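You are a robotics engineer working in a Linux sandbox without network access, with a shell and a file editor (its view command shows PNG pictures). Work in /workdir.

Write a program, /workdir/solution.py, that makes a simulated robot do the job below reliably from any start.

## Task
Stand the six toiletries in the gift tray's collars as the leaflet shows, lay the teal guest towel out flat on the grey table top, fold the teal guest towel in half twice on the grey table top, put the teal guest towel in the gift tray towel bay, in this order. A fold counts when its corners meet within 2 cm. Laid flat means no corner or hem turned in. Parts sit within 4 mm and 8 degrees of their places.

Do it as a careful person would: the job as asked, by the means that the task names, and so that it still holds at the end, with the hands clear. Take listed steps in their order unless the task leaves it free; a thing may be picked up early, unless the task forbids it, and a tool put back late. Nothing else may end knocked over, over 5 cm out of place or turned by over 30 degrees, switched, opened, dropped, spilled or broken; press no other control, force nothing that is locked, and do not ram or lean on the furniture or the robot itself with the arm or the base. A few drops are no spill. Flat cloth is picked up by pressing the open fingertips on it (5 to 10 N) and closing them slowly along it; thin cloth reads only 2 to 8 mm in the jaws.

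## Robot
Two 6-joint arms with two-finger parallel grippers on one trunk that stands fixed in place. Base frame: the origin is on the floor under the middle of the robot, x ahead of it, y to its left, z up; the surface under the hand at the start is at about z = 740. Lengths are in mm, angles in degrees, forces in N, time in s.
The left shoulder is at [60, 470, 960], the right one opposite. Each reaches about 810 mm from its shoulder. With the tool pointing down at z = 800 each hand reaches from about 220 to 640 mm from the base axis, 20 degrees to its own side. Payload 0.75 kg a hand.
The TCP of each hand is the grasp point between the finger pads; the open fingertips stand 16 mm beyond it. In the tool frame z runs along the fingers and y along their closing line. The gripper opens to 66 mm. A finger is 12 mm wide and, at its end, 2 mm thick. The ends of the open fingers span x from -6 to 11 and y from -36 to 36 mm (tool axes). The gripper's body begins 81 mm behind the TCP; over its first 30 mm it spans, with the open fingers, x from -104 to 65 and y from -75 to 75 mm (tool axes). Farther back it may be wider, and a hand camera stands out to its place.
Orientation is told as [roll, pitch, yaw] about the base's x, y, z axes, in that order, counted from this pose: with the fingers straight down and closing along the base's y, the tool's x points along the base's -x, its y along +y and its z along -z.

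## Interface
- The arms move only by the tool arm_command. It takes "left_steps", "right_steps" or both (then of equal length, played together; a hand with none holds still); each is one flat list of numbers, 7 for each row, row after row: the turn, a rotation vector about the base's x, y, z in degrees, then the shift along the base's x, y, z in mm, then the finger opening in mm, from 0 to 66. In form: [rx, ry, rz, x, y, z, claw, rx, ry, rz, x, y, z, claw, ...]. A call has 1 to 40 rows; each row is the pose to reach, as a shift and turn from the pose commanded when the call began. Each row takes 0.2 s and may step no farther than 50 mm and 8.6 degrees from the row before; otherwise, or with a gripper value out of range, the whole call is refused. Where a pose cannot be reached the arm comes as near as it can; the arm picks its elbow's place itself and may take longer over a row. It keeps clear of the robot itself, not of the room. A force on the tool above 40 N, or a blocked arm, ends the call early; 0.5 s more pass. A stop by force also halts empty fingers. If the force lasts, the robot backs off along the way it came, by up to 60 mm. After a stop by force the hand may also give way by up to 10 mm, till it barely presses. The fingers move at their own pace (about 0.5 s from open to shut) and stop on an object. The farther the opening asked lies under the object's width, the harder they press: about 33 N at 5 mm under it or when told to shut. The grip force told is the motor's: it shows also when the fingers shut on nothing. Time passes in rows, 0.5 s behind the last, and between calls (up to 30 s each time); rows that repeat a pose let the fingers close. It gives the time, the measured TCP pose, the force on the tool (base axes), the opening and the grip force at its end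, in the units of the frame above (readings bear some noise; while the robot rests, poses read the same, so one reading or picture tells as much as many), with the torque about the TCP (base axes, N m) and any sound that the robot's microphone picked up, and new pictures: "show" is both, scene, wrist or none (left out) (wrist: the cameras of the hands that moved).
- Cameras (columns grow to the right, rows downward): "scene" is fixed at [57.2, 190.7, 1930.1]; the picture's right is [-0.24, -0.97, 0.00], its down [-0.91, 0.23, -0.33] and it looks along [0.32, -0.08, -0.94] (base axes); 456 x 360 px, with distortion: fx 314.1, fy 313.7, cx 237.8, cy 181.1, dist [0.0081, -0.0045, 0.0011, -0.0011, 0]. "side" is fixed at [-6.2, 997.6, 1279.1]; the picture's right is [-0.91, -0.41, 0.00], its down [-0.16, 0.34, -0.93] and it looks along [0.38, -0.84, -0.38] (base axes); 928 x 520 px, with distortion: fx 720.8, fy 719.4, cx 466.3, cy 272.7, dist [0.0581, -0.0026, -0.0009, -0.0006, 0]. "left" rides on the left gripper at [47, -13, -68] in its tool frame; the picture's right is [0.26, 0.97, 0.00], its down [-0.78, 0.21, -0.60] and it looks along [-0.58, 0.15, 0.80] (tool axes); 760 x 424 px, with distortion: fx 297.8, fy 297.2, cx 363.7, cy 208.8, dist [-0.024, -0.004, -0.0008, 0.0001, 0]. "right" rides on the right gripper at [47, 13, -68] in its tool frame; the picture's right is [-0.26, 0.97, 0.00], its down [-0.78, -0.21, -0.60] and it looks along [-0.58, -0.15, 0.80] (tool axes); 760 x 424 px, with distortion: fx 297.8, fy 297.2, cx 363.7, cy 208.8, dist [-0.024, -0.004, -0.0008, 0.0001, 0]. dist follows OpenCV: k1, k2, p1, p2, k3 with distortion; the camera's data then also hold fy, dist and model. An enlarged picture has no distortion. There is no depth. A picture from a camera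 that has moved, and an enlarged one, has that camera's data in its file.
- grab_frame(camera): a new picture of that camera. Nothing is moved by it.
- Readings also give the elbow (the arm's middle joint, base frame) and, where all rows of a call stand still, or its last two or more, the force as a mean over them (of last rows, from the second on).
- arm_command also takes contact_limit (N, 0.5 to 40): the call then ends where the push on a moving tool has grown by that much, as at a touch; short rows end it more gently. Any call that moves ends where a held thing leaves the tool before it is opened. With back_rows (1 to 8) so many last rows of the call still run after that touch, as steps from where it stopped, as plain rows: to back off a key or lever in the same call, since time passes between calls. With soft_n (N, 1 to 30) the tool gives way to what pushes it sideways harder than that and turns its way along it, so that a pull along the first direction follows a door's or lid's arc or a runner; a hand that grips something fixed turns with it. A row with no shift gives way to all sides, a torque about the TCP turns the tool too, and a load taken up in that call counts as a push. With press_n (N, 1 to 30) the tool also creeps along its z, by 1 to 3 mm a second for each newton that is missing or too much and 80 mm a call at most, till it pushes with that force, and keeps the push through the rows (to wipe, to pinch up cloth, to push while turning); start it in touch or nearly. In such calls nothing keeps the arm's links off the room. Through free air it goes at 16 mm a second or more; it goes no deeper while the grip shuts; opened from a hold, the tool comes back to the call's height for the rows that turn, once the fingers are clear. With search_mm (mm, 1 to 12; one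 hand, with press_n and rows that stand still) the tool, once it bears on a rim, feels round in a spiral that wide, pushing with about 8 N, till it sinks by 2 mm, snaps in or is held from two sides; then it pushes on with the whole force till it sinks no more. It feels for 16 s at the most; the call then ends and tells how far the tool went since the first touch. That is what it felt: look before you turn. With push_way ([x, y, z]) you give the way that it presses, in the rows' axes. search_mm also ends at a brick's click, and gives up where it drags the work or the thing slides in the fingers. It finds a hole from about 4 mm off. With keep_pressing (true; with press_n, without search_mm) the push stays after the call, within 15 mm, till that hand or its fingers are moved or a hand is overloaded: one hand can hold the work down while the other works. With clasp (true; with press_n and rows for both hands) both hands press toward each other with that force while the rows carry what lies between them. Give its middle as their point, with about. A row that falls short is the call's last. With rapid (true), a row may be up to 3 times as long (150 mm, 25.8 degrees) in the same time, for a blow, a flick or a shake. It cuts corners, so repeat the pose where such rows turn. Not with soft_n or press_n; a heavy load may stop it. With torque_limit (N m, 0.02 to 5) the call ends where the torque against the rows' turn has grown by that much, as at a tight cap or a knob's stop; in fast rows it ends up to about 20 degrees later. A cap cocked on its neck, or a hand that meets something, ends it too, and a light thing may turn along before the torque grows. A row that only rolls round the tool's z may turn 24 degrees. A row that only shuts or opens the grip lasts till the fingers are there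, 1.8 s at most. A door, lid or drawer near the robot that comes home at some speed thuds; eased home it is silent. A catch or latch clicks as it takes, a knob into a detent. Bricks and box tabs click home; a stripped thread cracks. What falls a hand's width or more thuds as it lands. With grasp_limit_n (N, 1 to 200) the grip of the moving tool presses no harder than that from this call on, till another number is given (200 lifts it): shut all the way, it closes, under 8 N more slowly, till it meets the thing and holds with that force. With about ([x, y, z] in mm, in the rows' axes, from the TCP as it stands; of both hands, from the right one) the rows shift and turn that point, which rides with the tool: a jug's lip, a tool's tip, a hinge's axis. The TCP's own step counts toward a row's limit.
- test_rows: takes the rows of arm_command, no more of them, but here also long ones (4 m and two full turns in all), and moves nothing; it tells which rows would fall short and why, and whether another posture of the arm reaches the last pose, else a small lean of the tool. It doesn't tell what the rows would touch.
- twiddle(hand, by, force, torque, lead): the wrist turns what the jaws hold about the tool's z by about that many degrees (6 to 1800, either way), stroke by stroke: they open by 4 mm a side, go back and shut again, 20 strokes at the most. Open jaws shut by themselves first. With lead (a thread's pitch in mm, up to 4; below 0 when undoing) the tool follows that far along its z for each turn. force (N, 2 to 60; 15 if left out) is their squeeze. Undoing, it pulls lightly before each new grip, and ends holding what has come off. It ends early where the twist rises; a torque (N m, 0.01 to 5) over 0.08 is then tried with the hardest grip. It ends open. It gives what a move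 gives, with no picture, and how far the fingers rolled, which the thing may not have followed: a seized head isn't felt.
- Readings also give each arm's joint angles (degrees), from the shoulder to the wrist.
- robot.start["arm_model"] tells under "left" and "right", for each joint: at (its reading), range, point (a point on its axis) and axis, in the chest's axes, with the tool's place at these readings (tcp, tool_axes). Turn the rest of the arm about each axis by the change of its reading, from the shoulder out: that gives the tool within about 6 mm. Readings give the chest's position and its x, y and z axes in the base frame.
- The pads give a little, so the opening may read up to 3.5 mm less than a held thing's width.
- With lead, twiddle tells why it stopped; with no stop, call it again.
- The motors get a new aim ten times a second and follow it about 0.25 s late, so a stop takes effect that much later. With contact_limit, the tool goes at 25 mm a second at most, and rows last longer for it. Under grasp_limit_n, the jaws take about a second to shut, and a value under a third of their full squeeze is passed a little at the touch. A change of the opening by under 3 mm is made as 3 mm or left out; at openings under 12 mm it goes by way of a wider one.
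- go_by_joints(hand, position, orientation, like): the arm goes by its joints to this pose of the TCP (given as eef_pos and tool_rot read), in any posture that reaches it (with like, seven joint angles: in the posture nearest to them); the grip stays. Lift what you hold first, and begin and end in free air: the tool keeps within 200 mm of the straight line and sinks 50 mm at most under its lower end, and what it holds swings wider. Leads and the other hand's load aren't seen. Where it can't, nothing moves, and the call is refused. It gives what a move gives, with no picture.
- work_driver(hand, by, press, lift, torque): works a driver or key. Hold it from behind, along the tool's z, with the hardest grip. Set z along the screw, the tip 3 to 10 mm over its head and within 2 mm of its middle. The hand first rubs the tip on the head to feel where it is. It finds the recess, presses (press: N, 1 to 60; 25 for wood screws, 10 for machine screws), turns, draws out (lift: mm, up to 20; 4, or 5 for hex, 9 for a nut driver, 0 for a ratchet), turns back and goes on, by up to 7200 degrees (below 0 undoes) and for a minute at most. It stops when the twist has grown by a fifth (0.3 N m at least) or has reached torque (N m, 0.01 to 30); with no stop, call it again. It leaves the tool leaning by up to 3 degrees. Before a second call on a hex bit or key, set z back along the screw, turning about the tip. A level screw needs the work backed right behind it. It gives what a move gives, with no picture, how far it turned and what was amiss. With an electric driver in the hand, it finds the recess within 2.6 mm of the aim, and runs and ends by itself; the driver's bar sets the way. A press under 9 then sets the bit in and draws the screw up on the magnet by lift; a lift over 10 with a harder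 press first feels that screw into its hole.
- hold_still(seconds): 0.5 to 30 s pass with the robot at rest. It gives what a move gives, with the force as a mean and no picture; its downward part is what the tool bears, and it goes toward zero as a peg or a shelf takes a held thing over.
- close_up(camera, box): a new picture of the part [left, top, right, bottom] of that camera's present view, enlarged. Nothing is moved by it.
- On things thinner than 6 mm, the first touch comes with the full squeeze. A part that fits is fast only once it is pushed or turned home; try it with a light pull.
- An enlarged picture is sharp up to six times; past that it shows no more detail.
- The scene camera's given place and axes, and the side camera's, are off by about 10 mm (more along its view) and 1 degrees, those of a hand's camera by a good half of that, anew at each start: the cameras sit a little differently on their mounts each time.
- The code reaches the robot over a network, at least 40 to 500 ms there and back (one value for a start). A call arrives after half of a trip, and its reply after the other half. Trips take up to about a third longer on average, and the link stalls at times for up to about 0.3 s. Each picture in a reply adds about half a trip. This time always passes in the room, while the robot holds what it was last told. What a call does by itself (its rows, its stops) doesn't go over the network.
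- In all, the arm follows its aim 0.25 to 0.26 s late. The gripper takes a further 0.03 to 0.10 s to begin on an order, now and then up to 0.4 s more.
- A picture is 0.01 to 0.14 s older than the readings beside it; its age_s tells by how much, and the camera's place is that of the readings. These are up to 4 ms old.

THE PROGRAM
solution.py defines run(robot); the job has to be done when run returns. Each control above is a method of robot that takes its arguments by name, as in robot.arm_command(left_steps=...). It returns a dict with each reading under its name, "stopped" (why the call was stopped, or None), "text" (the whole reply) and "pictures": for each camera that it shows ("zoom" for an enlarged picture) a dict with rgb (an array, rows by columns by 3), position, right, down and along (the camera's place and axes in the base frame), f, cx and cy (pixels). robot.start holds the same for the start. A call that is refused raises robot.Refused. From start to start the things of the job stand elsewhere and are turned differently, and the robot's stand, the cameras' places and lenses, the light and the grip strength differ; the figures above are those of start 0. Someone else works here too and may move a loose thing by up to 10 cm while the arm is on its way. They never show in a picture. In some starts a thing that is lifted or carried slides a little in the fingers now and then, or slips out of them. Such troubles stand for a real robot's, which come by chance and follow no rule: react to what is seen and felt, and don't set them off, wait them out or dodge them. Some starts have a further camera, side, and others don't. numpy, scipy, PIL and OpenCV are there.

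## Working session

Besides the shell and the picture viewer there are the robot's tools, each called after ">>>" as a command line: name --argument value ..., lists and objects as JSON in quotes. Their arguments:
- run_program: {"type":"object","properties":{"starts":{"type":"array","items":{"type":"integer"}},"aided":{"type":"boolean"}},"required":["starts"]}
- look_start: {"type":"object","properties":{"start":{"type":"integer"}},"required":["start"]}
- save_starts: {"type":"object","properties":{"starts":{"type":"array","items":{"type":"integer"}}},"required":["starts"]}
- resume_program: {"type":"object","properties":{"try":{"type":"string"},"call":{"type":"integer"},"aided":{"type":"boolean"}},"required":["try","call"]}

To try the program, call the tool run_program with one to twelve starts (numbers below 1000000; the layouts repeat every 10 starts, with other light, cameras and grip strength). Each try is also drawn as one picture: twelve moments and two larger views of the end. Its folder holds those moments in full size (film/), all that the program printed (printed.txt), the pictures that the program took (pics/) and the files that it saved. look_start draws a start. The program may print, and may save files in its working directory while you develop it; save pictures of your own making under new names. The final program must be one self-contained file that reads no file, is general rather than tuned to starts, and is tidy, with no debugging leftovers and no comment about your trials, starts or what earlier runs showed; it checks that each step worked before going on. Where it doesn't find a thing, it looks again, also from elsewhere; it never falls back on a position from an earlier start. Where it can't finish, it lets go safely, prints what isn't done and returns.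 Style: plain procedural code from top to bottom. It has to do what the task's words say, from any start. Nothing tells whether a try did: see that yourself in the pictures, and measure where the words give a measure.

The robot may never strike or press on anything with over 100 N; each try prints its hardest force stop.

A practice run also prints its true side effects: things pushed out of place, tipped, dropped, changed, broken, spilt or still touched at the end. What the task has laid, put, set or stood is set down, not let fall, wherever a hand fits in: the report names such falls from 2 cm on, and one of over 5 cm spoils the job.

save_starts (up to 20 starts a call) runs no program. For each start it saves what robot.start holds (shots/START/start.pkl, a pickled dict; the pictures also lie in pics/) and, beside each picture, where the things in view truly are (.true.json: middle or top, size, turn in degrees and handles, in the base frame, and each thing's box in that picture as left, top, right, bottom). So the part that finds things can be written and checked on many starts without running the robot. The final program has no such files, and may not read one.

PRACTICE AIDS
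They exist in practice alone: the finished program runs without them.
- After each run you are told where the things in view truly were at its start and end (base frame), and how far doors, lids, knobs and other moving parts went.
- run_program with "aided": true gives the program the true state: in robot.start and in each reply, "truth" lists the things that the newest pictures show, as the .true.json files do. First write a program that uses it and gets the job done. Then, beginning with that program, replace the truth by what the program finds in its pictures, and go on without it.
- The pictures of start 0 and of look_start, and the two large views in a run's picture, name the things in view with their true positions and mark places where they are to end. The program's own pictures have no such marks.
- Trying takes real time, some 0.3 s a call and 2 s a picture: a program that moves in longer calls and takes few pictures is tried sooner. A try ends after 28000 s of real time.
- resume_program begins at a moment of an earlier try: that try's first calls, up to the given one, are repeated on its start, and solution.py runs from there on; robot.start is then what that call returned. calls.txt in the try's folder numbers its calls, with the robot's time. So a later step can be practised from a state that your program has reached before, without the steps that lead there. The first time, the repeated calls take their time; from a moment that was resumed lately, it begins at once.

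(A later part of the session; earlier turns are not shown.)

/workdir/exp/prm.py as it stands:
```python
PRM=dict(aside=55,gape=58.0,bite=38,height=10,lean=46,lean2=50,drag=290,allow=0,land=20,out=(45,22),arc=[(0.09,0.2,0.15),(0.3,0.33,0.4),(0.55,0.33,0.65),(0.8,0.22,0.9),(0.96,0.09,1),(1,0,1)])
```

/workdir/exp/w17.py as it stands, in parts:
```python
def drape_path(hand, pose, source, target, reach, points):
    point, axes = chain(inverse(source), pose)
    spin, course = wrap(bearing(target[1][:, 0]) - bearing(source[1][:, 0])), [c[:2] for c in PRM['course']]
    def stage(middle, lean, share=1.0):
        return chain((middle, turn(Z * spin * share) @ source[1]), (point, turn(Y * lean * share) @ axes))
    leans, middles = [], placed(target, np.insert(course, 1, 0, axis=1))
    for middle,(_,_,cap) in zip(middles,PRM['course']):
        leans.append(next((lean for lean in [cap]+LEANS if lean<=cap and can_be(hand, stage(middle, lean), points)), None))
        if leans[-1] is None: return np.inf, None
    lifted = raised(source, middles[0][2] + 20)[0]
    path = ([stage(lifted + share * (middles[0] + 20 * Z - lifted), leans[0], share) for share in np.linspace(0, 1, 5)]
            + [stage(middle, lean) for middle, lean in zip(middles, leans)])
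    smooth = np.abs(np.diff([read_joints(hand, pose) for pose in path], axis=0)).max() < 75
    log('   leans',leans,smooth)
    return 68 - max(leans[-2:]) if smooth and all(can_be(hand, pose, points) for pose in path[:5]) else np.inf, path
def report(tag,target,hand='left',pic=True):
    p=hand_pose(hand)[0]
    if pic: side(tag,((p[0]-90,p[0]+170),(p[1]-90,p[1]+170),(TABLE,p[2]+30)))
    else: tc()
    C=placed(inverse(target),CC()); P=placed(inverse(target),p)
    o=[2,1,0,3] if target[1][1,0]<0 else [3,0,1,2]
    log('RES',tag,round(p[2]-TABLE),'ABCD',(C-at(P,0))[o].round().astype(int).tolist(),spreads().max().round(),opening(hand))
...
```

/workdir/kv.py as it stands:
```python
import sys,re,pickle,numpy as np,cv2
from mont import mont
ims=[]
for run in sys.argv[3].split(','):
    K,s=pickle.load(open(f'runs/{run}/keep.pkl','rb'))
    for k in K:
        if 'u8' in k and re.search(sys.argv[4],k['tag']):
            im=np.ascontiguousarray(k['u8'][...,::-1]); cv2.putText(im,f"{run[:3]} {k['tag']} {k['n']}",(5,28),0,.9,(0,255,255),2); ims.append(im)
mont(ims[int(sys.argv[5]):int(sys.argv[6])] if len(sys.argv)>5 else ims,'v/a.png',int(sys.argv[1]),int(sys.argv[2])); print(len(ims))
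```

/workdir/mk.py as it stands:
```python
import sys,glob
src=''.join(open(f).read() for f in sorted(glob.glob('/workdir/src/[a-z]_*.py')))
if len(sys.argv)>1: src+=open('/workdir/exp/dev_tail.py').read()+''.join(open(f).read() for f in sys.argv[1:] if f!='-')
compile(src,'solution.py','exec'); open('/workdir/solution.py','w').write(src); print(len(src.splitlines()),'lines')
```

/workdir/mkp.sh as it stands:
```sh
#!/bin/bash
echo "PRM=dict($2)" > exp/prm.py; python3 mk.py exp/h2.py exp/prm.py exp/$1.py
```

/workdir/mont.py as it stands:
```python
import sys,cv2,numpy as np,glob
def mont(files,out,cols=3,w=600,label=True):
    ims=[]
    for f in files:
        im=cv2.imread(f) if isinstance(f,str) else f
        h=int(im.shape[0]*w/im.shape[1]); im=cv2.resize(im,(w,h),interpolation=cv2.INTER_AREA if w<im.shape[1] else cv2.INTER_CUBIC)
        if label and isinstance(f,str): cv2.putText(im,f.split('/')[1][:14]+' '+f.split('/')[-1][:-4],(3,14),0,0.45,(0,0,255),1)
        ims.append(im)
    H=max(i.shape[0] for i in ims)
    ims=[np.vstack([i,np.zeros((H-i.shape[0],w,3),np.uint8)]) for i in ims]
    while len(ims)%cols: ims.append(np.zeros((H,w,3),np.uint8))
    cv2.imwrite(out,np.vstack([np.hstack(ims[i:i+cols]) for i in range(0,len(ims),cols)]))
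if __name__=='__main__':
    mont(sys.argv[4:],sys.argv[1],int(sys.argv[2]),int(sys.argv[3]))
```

View /workdir/v/a.png

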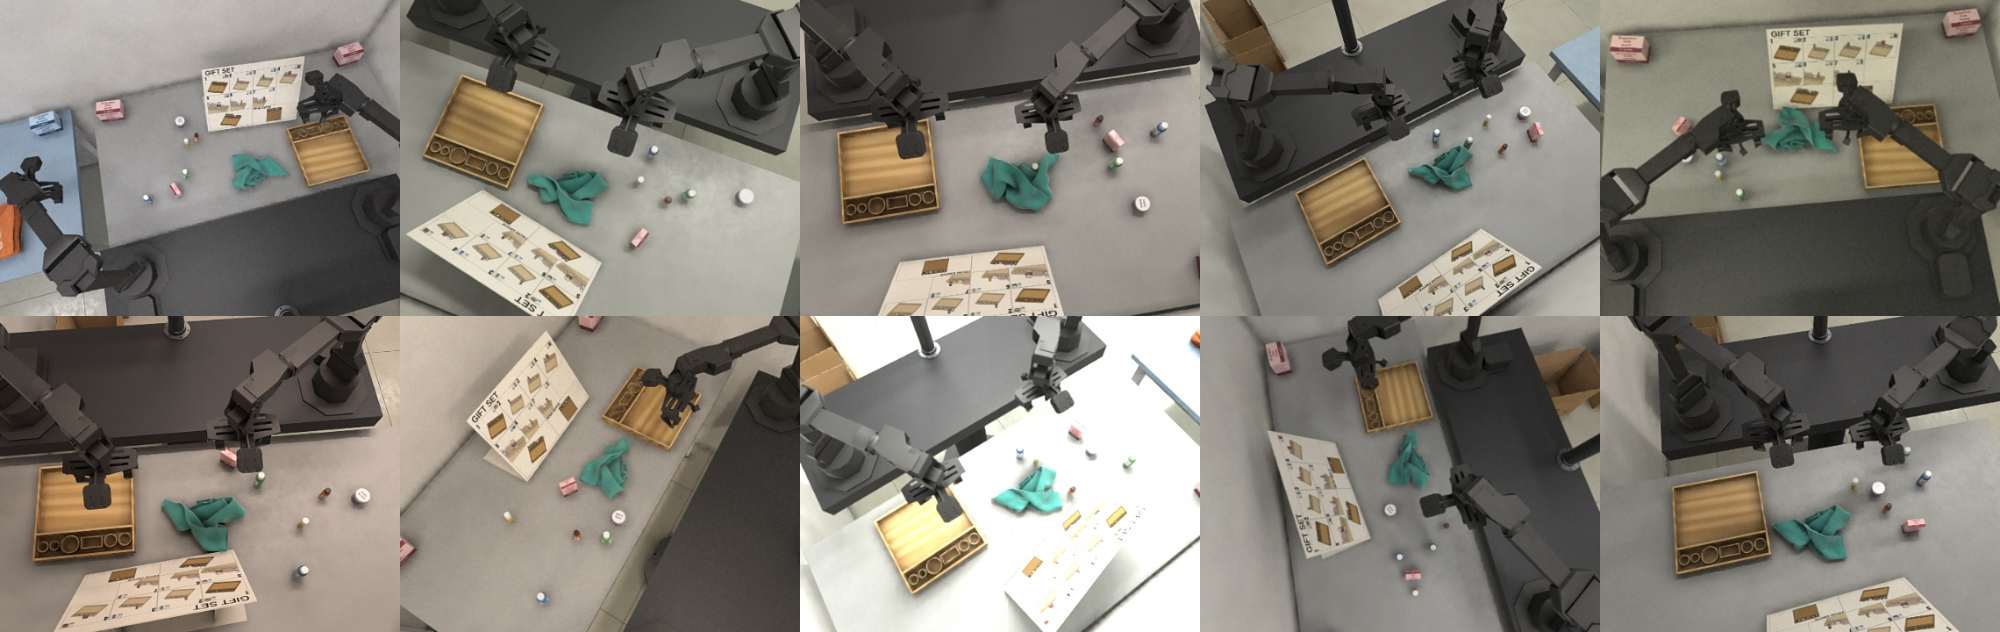

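```bash
cd /workdir && sed -i 's/side(tag,((p\[0\]-90,p\[0\]+170),(p\[1\]-90,p\[1\]+170),(TABLE,p\[2\]+30)))/side(tag,((p[0]-110,p[0]+110),(p[1]-50,min(p[1]+190,820)),(TABLE-20,p[2]+30)))/' exp/w17.py && ./mkp.sh w17 "offset=10,gape=60.0,target=(450,500,-90),stops=(1,2,3,4),course=[(-275,180,0),(-275,60,0),(-200,26,44),(-110,16,52),(0,14,52),(18,40,52)]"
```

```text
2545 lines
```

>>> resume_program --try "062_start11" --call 464 --aided true

```text
start 11: the program ran to its end; ended at 776 s after 19 calls; force stops 0; side effects: guest towel is still touched; picture: runs/068_start11/film.png
truly, at the start (base frame, mm): small shower gel bottle middle [383.0, 390.0, 783.0], turned 75.0 degrees; small bath foam bottle middle [301.0, 250.0, 783.0], turned -65.0 degrees; rose soap carton middle [551.0, 297.0, 775.0], turned 161.0 degrees; body butter jar middle [328.0, 551.0, 760.0], turned -42.0 degrees; lip balm stick middle [395.0, 243.0, 773.0], turned -49.0 degrees; bath oil vial middle [421.0, 338.0, 772.0], turned -77.0 degrees; teal guest towel middle [494.0, 59.0, 763.0], its own corners [[453.0, 135.0, 743.0], [442.0, 30.0, 743.0], [499.0, -85.0, 743.0], [501.0, 133.0, 751.0]], 22% lying open; grey table top top [578.0, 50.0, 740.0], turned 90.0 degrees; gift tray towel bay top [378.0, -260.0, 746.0], turned 90.0 degrees; gift tray middle [413.0, -260.0, 755.0], turned -90.0 degrees; gift set leaflet middle [715.0, -3.0, 873.0], turned -100.0 degrees
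truly, at the end (base frame, mm): small shower gel bottle middle [515.0, -148.0, 789.0], turned 121.0 degrees; small bath foam bottle middle [515.0, -188.0, 789.0], turned 10.0 degrees; rose soap carton middle [516.0, -242.0, 781.0], turned 90.0 degrees; body butter jar middle [515.0, -301.0, 766.0], turned -133.0 degrees; lip balm stick middle [516.0, -344.0, 779.0], turned -47.0 degrees; bath oil vial middle [515.0, -375.0, 778.0], turned -62.0 degrees; teal guest towel middle [477.0, 140.0, 751.0], its own corners [[550.0, 296.0, 749.0], [549.0, 294.0, 743.0], [546.0, -18.0, 743.0], [544.0, -11.0, 750.0]], 46% lying open; grey table top top [578.0, 50.0, 740.0], turned 90.0 degrees; gift tray towel bay top [378.0, -260.0, 746.0], turned 90.0 degrees; gift set leaflet middle [715.0, -3.0, 873.0], turned -100.0 degrees; gift tray middle [413.0, -260.0, 755.0], turned -90.0 degrees
```

```bash
cd /workdir; grep -E "RES|goals|plan|leans|lopsided|Error|short" runs/068_start11/log.txt | cut -c1-220; python3 kv.py 3 600 068_start11 '.'
```

```text
   goals [('l', [483.0, 137.8], [479.8, 136.5, 749.0], [479.3, 135.1, 743.3])]
#483 grab_frame left look<look_<lopsided<fold<fold_again
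   lopsided [('l', array([ 0.5, 28. ,  0. ]))]
   leans [0, 0, 44, 52, 52, 52] False
   leans [0, 0, 44, 52, 52, 52] False
   plan NoneTraceback (most recent call last):
  File "/workdir/kv.py", line 9, in <module>
    mont(ims[int(sys.argv[5]):int(sys.argv[6])] if len(sys.argv)>5 else ims,'v/a.png',int(sys.argv[1]),int(sys.argv[2])); print(len(ims))
    ~~~~^^^^^^^^^^^^^^^^^^^^^^^^^^^^^^^^^^^^^^^^^^^^^^^^^^^^^^^^^^^^^^^^^^^^^^^^^^^^^^^^^^^^^^^^^^^^^^^^^^^^^^^^^^^^^^^^
  File "/workdir/mont.py", line 9, in mont
    H=max(i.shape[0] for i in ims)
ValueError: max() iterable argument is empty
```

View /workdir/v/a.png

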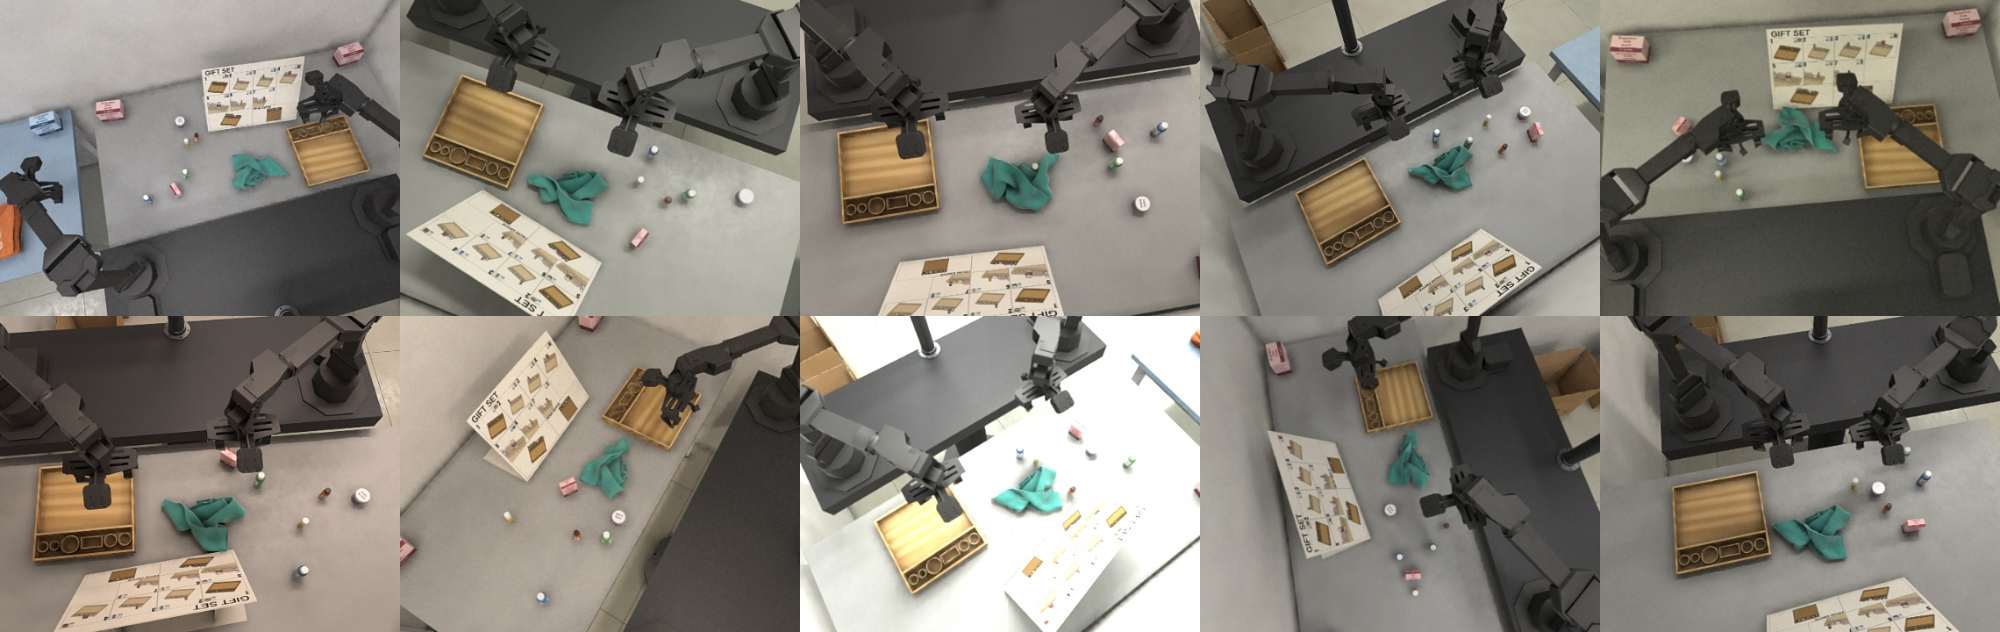

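```bash
cd /workdir && sed -i "s/log('   leans',leans,smooth)/log('   leans',leans,smooth,np.array([read_joints(hand,p) for p in path]).round().tolist())/" exp/w17.py && ./mkp.sh w17 "offset=10,gape=60.0,target=(450,500,-90),stops=(1,3,4,5),course=[(-275,180,0),(-275,60,0),(-240,40,22),(-200,26,44),(-110,16,52),(0,14,52),(18,40,52)]"
```

```text
2545 lines
```

>>> resume_program --try "062_start11" --call 464 --aided true

```text
start 11: the program ran to its end; ended at 803 s after 33 calls; force stops 0; side effects: none; picture: runs/069_start11/film.png
truly, at the start (base frame, mm): small shower gel bottle middle [383.0, 390.0, 783.0], turned 75.0 degrees; small bath foam bottle middle [301.0, 250.0, 783.0], turned -65.0 degrees; rose soap carton middle [551.0, 297.0, 775.0], turned 161.0 degrees; body butter jar middle [328.0, 551.0, 760.0], turned -42.0 degrees; lip balm stick middle [395.0, 243.0, 773.0], turned -49.0 degrees; bath oil vial middle [421.0, 338.0, 772.0], turned -77.0 degrees; teal guest towel middle [494.0, 59.0, 763.0], its own corners [[453.0, 135.0, 743.0], [442.0, 30.0, 743.0], [499.0, -85.0, 743.0], [501.0, 133.0, 751.0]], 22% lying open; grey table top top [578.0, 50.0, 740.0], turned 90.0 degrees; gift tray towel bay top [378.0, -260.0, 746.0], turned 90.0 degrees; gift tray middle [413.0, -260.0, 755.0], turned -90.0 degrees; gift set leaflet middle [715.0, -3.0, 873.0], turned -100.0 degrees
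truly, at the end (base frame, mm): small shower gel bottle middle [515.0, -148.0, 789.0], turned 121.0 degrees; small bath foam bottle middle [515.0, -188.0, 789.0], turned 10.0 degrees; rose soap carton middle [516.0, -242.0, 781.0], turned 90.0 degrees; body butter jar middle [515.0, -301.0, 766.0], turned -133.0 degrees; lip balm stick middle [516.0, -344.0, 779.0], turned -47.0 degrees; bath oil vial middle [515.0, -375.0, 778.0], turned -62.0 degrees; teal guest towel middle [455.0, 570.0, 752.0], its own corners [[532.0, 648.0, 761.0], [522.0, 660.0, 754.0], [527.0, 658.0, 748.0], [528.0, 644.0, 743.0]], 26% lying open; grey table top top [578.0, 50.0, 740.0], turned 90.0 degrees; gift tray towel bay top [378.0, -260.0, 746.0], turned 90.0 degrees; gift tray middle [413.0, -260.0, 755.0], turned -90.0 degrees; bath bead box middle [848.0, 650.0, 777.0], turned -97.0 degrees
```

```bash
cd /workdir; grep -E "RES|goals|plan|leans|lopsided|Error|short" runs/069_start11/log.txt | cut -c1-520; python3 kv.py 3 600 069_start11 '.'
```

```text
   goals [('l', [483.0, 137.8], [480.1, 138.0, 749.0], [480.9, 136.5, 743.0])]
#483 grab_frame left look<look_<lopsided<fold<fold_again
   lopsided [('l', array([ 0.4, 18. ,  0. ]))]
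   leans [0, 0, 14, 44, 52, 52, 52] False [[-39.0, 50.0, -51.0, 1.0, 86.0, -36.0], [-23.0, 30.0, -18.0, -0.0, 74.0, 25.0], [-2.0, 23.0, -7.0, -0.0, 71.0, 91.0], [19.0, 26.0, -11.0, 1.0, 74.0, 157.0], [37.0, 40.0, -33.0, 2.0, 81.0, -141.0], [37.0, 41.0, -30.0, 2.0, 77.0, -141.0], [37.0, 49.0, -20.0, 2.0, 59.0, -142.0], [28.0, 44.0, -5.0, 19.0, 44.0, -162.0], [11.0, 48.0, 7.0, 66.0, 47.0, 141.0], [-5.0, 52.0, 8.0, 65.0, 58.0, 127.0], [-20.0, 55.0, 2.0, 53.0, 67.0, 126.0], [-23.0, 51.0, 1.0, 50.0, 71.0, 128.0]]
   leans [0, 0, 22, 44, 52, 52, 52] True [[-39.0, 50.0, -51.0, 1.0, 86.0, -36.0], [-23.0, 30.0, -17.0, 1.0, 73.0, -20.0], [-2.0, 22.0, -5.0, 0.0, 69.0, 0.0], [20.0, 25.0, -10.0, -0.0, 71.0, 22.0], [38.0, 40.0, -33.0, -0.0, 80.0, 40.0], [38.0, 40.0, -30.0, -0.0, 76.0, 40.0], [38.0, 49.0, -20.0, -1.0, 58.0, 40.0], [26.0, 43.0, -1.0, 30.0, 38.0, 7.0], [11.0, 47.0, 8.0, 68.0, 44.0, -40.0], [-5.0, 51.0, 9.0, 67.0, 56.0, -54.0], [-20.0, 54.0, 3.0, 54.0, 64.0, -55.0], [-23.0, 50.0, 2.0, 52.0, 68.0, -53.0]]
   plan (array([450., 500., 740.]), -90.0, [[1, 1, 21, 43, 51]])
RES hang 205 ABCD [[26, 71, 59], [-11, 76, 51], [-20, 63, 48], [-41, 59, 55]] 68.0 8.5
RES s1 60 ABCD [[46, 47, -70], [0, 72, -97], [-17, 67, -96], [-48, 66, -86]] 96.0 8.7
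RES s3 30 ABCD [[-50, 77, -85], [-60, 74, -91], [-69, 68, -87], [-84, 75, -69]] 34.0 7.5
RES s4 18 ABCD [[-142, 78, 3], [-155, 77, 8], [-158, 71, 13], [-145, 81, 21]] 17.0 7.5
RES s5 14 ABCD [[-143, 77, 3], [-157, 76, 8], [-159, 71, 14], [-147, 81, 21]] 17.0 7.5
RES free 109 ABCD [[-162, 76, 3], [-176, 75, 8], [-178, 70, 14], [-166, 80, 21]] 17.0 31.6
6
```

View /workdir/v/a.png

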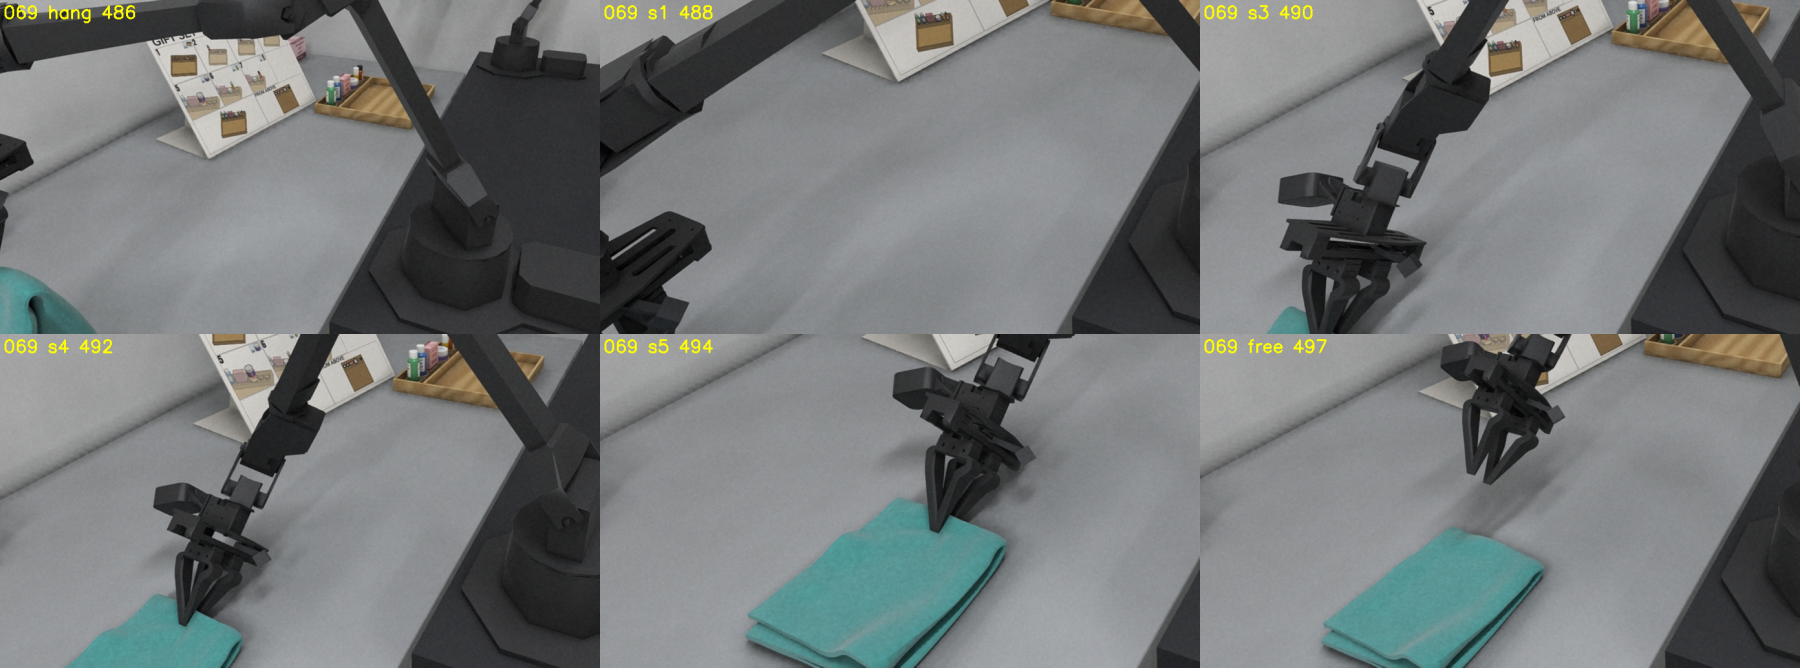

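```bash
cd /workdir; wc -l src/*.py; cat mk.py; cat mkp.sh; cat src/a_motion.py
```

```text
   268 src/a_motion.py
   268 src/b_vision.py
   116 src/c_tray.py
   246 src/d_things.py
   114 src/e_room.py
   149 src/f_survey.py
   423 src/g_items.py
   112 src/h_cloth.py
   239 src/i_hold.py
   175 src/j_flat.py
   236 src/k_fold.py
  2346 total
import sys,glob
src=''.join(open(f).read() for f in sorted(glob.glob('/workdir/src/[a-z]_*.py')))
if len(sys.argv)>1: src+=open('/workdir/exp/dev_tail.py').read()+''.join(open(f).read() for f in sys.argv[1:] if f!='-')
compile(src,'solution.py','exec'); open('/workdir/solution.py','w').write(src); print(len(src.splitlines()),'lines')
#!/bin/bash
echo "PRM=dict($2)" > exp/prm.py; python3 mk.py exp/h2.py exp/prm.py exp/$1.py
"""Pack the gift tray: six toiletries into their collars, then the towel spread, folded and laid in.

Lengths are in mm and angles in degrees, in the base frame. A pose is a pair (point, axes).
A hand's pose is that of the point midway between its fingertips.
"""
import cv2
import numpy as np
from scipy.optimize import least_squares
from scipy.spatial import ConvexHull

HANDS = ("left", "right")
SIDE = {"left": 1, "right": -1}
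OTHER = {"left": "right", "right": "left"}
TABLE = 740.0
X, Y, Z = np.eye(3)
S = {}  # all that is measured during the job


class GiveUp(Exception):
    """A step that did not work, however it was tried."""


# ---------------------------------------------------------------- geometry

def turn(vector):
    return cv2.Rodrigues(np.radians(np.asarray(vector, float)))[0]


def turn_of(axes):
    return np.degrees(cv2.Rodrigues(axes)[0].ravel())


def length(v):
    return float(np.linalg.norm(v))


def unit(v):
    return v / (np.linalg.norm(v, axis=-1, keepdims=True) + 1e-9)


def wrap(angle, period=360):
    return (angle + period / 2) % period - period / 2


def bearing(v):
    return float(np.degrees(np.arctan2(v[1], v[0])))


def heading(yaw):
    return turn(Z * yaw)[:, 0]


def at(point, z):
    return np.array([point[0], point[1], z], float)


def chain(a, b):
    """The pose b, given in the frame a, in the frame that a is given in."""
    return a[0] + a[1] @ b[0], a[1] @ b[1]


def inverse(pose):
    return -pose[1].T @ pose[0], pose[1].T


def placed(pose, points):
    return pose[0] + points @ pose[1].T


def nudged(pose, step):
    """The pose turned about its own point by step[:3] and shifted by step[3:]."""
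    return pose[0] + step[3:], turn(step[:3]) @ pose[1]


def step_between(a, b):
    return np.r_[turn_of(b[1] @ a[1].T), b[0] - a[0]]


def attitude(yaw, tilt=0.0, roll=0.0):
    """Tool axes of a hand that faces yaw, its fingers leaning forward from straight down by tilt."""
    return turn(Z * yaw) @ turn(-Y * tilt) @ turn(X * roll) @ np.diag([-1.0, 1.0, -1.0])


# ---------------------------------------------------------------- the arms

TIP = 16.0  # from the TCP to the fingertips
PAD_MIDDLE = 2.0 * X  # the pads lie a little beside the tool's axis
FOREARM_TO_TOOL = np.array([[0.0, 0, 1], [0, 1, 0], [-1, 0, 0]])
JOINT_LOW = np.array([-170, -88, -76, -170, 15, -170])
JOINT_HIGH = np.array([170, 78, 75, 170, 123, 170])
FRICTION_LAG = np.array([0.27, 0.56, 0.49, 0.15, 0.14, 0.32])  # how far a moving joint trails its aim


def set_up_arms(robot):
    S.update(robot=robot, reply=robot.start, arm={}, held={})
    chest = np.array(robot.start["chest position"])
    for hand in HANDS:
        model = robot.start["arm_model"][hand]
        shoulder, elbow, wrist = (np.array(model["point"][i]) for i in (1, 3, 5))
        S["arm"][hand] = dict(
            shoulder=chest + shoulder,
            links=(length(elbow - shoulder), length(wrist - elbow), length(model["tcp"] - wrist) + TIP),
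            offsets=np.zeros(6), lag=np.zeros(6), claw=66.0)


def forward(hand, q):
    """The hand's pose at these joint angles."""
    arm = S["arm"][hand]
    upper, fore, tool = arm["links"]
    waist = turn(Z * q[0])
    forearm = waist @ turn(Y * (q[1] + q[2]))
    axes = forearm @ turn(X * q[3]) @ turn(Y * q[4]) @ turn(X * q[5]) @ FOREARM_TO_TOOL
    elbow = arm["shoulder"] + upper * (waist @ turn(Y * q[1]))[:, 2]
    return elbow + fore * forearm[:, 0] + tool * axes[:, 2], axes


def joints(hand, pose):
    """The joint angles that give the pose, or that come nearest to it."""
    arm = S["arm"][hand]
    upper, fore, tool = arm["links"]
    wrist = pose[0] - tool * pose[1][:, 2] - arm["shoulder"]
    span = length(wrist)
    at_shoulder = np.degrees(np.arccos(np.clip((upper**2 + span**2 - fore**2) / (2 * upper * span), -1, 1)))
    at_elbow = np.degrees(np.arccos(np.clip((upper**2 + fore**2 - span**2) / (2 * upper * fore), -1, 1)))
    q = [bearing(wrist), bearing([wrist[2], length(wrist[:2])]) - at_shoulder, 90 - at_elbow]
    m = (turn(Z * q[0]) @ turn(Y * (q[1] + q[2]))).T @ pose[1] @ FOREARM_TO_TOOL.T
    bend = np.degrees(np.arccos(np.clip(m[0, 0], -1, 1)))
    return np.array(q + [bearing([-m[2, 0], m[1, 0]]), bend, bearing([m[0, 2], m[0, 1]])])


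def true_pose(hand, q):
    """Where the hand really is when its joints read q."""
    point, axes = forward(hand, q + S["arm"][hand]["offsets"])
    return point + axes @ PAD_MIDDLE, axes


def read_joints(hand, pose):
    """What the joints read when the hand really is at the pose."""
    return joints(hand, (pose[0] - pose[1] @ PAD_MIDDLE, pose[1])) - S["arm"][hand]["offsets"]


def slack(hand, pose):
    """How far the joints are from their nearest limit at the pose; negative if it is out of reach."""
    q = read_joints(hand, pose)
    return float(min((q - JOINT_LOW).min(), (JOINT_HIGH - q).min()))


def joints_now(hand):
    roll, pitch, yaw = S["reply"][hand + "_tool_rot"]
    axes = attitude(yaw, -pitch, roll)
    return joints(hand, (np.array(S["reply"][hand + "_eef_pos"]) + TIP * axes[:, 2], axes))


def hand_pose(hand):
    return true_pose(hand, joints_now(hand))


def opening(hand):
    return S["reply"][hand + "_opening"]


def force(hand):
    return np.array(S["reply"][hand + "_ft_force"])


def command(**arguments):
    S["reply"] = S["robot"].arm_command(**arguments)
    return S["reply"]["stopped"]


def tcp_step(hand, q_from, q_to):
    """The turn and shift of a row that takes the joints from one reading to another."""
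    (a, a_axes), (b, b_axes) = forward(hand, q_from), forward(hand, q_to)
    return step_between((a - TIP * a_axes[:, 2], a_axes), (b - TIP * b_axes[:, 2], b_axes))


def within_reach(hand, pose):
    """The pose, drawn toward the shoulder if the arm is too short for it."""
    upper, fore, tool = S["arm"][hand]["links"]
    wrist = pose[0] - tool * pose[1][:, 2] - S["arm"][hand]["shoulder"]
    return pose[0] - unit(wrist) * max(0, length(wrist) - 0.989 * (upper + fore)), pose[1]


def joint_track(hand, poses, counts):
    """Joint readings along straight lines through the poses, and each joint's lag on the way."""
    q, lag, start = joints_now(hand), S["arm"][hand]["lag"], hand_pose(hand)
    track = []
    for pose, count in zip(poses, counts):
        step = step_between(start, pose)
        for i in range(1, count + 1):
            q_next = read_joints(hand, within_reach(hand, nudged(start, step * i / count)))
            moving = np.abs(q_next - q) > 0.04
            lag = np.where(moving, np.sign(q_next - q) * FRICTION_LAG, lag)
            q = np.where(moving, q_next, q)
            track.append((q_next, lag))
        start = pose
    return track


def eased(tracks, aims):
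    """The tracks, with further rows wherever one would step farther than a row may."""
    result = {hand: [] for hand in tracks}
    for i in range(len(next(iter(tracks.values())))):
        steps = [tcp_step(hand, aims[hand], sum(track[i])) for hand, track in tracks.items()]
        parts = 1 + int(max(max(length(step[:3]) / 8.2, length(step[3:]) / 48) for step in steps))
        for hand, track in tracks.items():
            q, lag = track[i]
            result[hand] += [(aim - lag, lag) for aim in np.linspace(aims[hand], q + lag, parts + 1)[1:]]
        aims = {hand: sum(track[i]) for hand, track in tracks.items()}
    return result


def move(paths, pace=32.0, rest=0, widen=0.0, **options):
    """Take each hand through its list of poses, all in step, at pace mm a row, leading the aim by the joints'
    friction, while the fingers part by widen mm a row. Returns why the move was stopped, or None."""
    spans = []
    for hand, poses in paths.items():
        steps = [step_between(a, b) for a, b in zip([hand_pose(hand)] + poses, poses)]
        spans.append([max(length(s[3:]) / pace, length(s[:3]) / min(6.0, 2 + pace / 5)) for s in steps])
    counts = np.maximum(np.ceil(np.max(spans, axis=0)), 1).astype(int)
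    tracks = {hand: joint_track(hand, poses, counts) for hand, poses in paths.items()}
    aims = {hand: joints_now(hand) + S["arm"][hand]["lag"] for hand in paths}
    tracks = eased({hand: track + track[-1:] * rest for hand, track in tracks.items()}, aims)
    for first in range(0, len(next(iter(tracks.values()))), 40):
        rows, before = {}, {hand: joints_now(hand) for hand in paths}
        for hand, track in tracks.items():
            rows[hand + "_steps"] = []
            for q, lag in track[first:first + 40]:
                S["arm"][hand]["claw"] = np.clip(S["arm"][hand]["claw"] + widen, 0, 66)
                rows[hand + "_steps"] += [float(v) for v in (*tcp_step(hand, aims[hand], q + lag), S["arm"][hand]["claw"])]
        stopped = command(**rows, **options)
        for hand, track in tracks.items():
            q, lag = track[first:first + 40][-1]
            aims[hand] = q + lag
            short = np.clip(q + lag - joints_now(hand), -FRICTION_LAG, FRICTION_LAG)
            far = np.abs(joints_now(hand) - before[hand]) > 0.15
            S["arm"][hand]["lag"] = np.zeros(6) if stopped else np.where(far, lag, short)
        if stopped:
            return stopped
    return None


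def go(hand, *poses, **options):
    return move({hand: list(poses)}, **options)


def settle(goals, within=1.5, tries=4):
    """Correct the hands until they rest that near their goals; height counts for less."""
    for _ in range(tries):
        off = {hand: [goal] for hand, goal in goals.items()
               if length((step_between(hand_pose(hand), goal) * [1, 1, 1, 1, 1, 0.4])) > within}
        if not off or move(off, pace=10):
            return


def shifted(hand, shift):
    point, axes = hand_pose(hand)
    return point + shift, axes


def set_claws(openings, rows=2, **options):
    """Take the fingers to these openings, evenly over that many rows."""
    steps = {}
    for hand, width in openings.items():
        widths = [*np.linspace(min(66, max(0, opening(hand))), width, rows)[1:], width]
        steps[hand + "_steps"] = [float(v) for w in widths for v in (0, 0, 0, 0, 0, 0, w)]
        S["arm"][hand]["claw"] = float(width)
    return command(**steps, **options)
```

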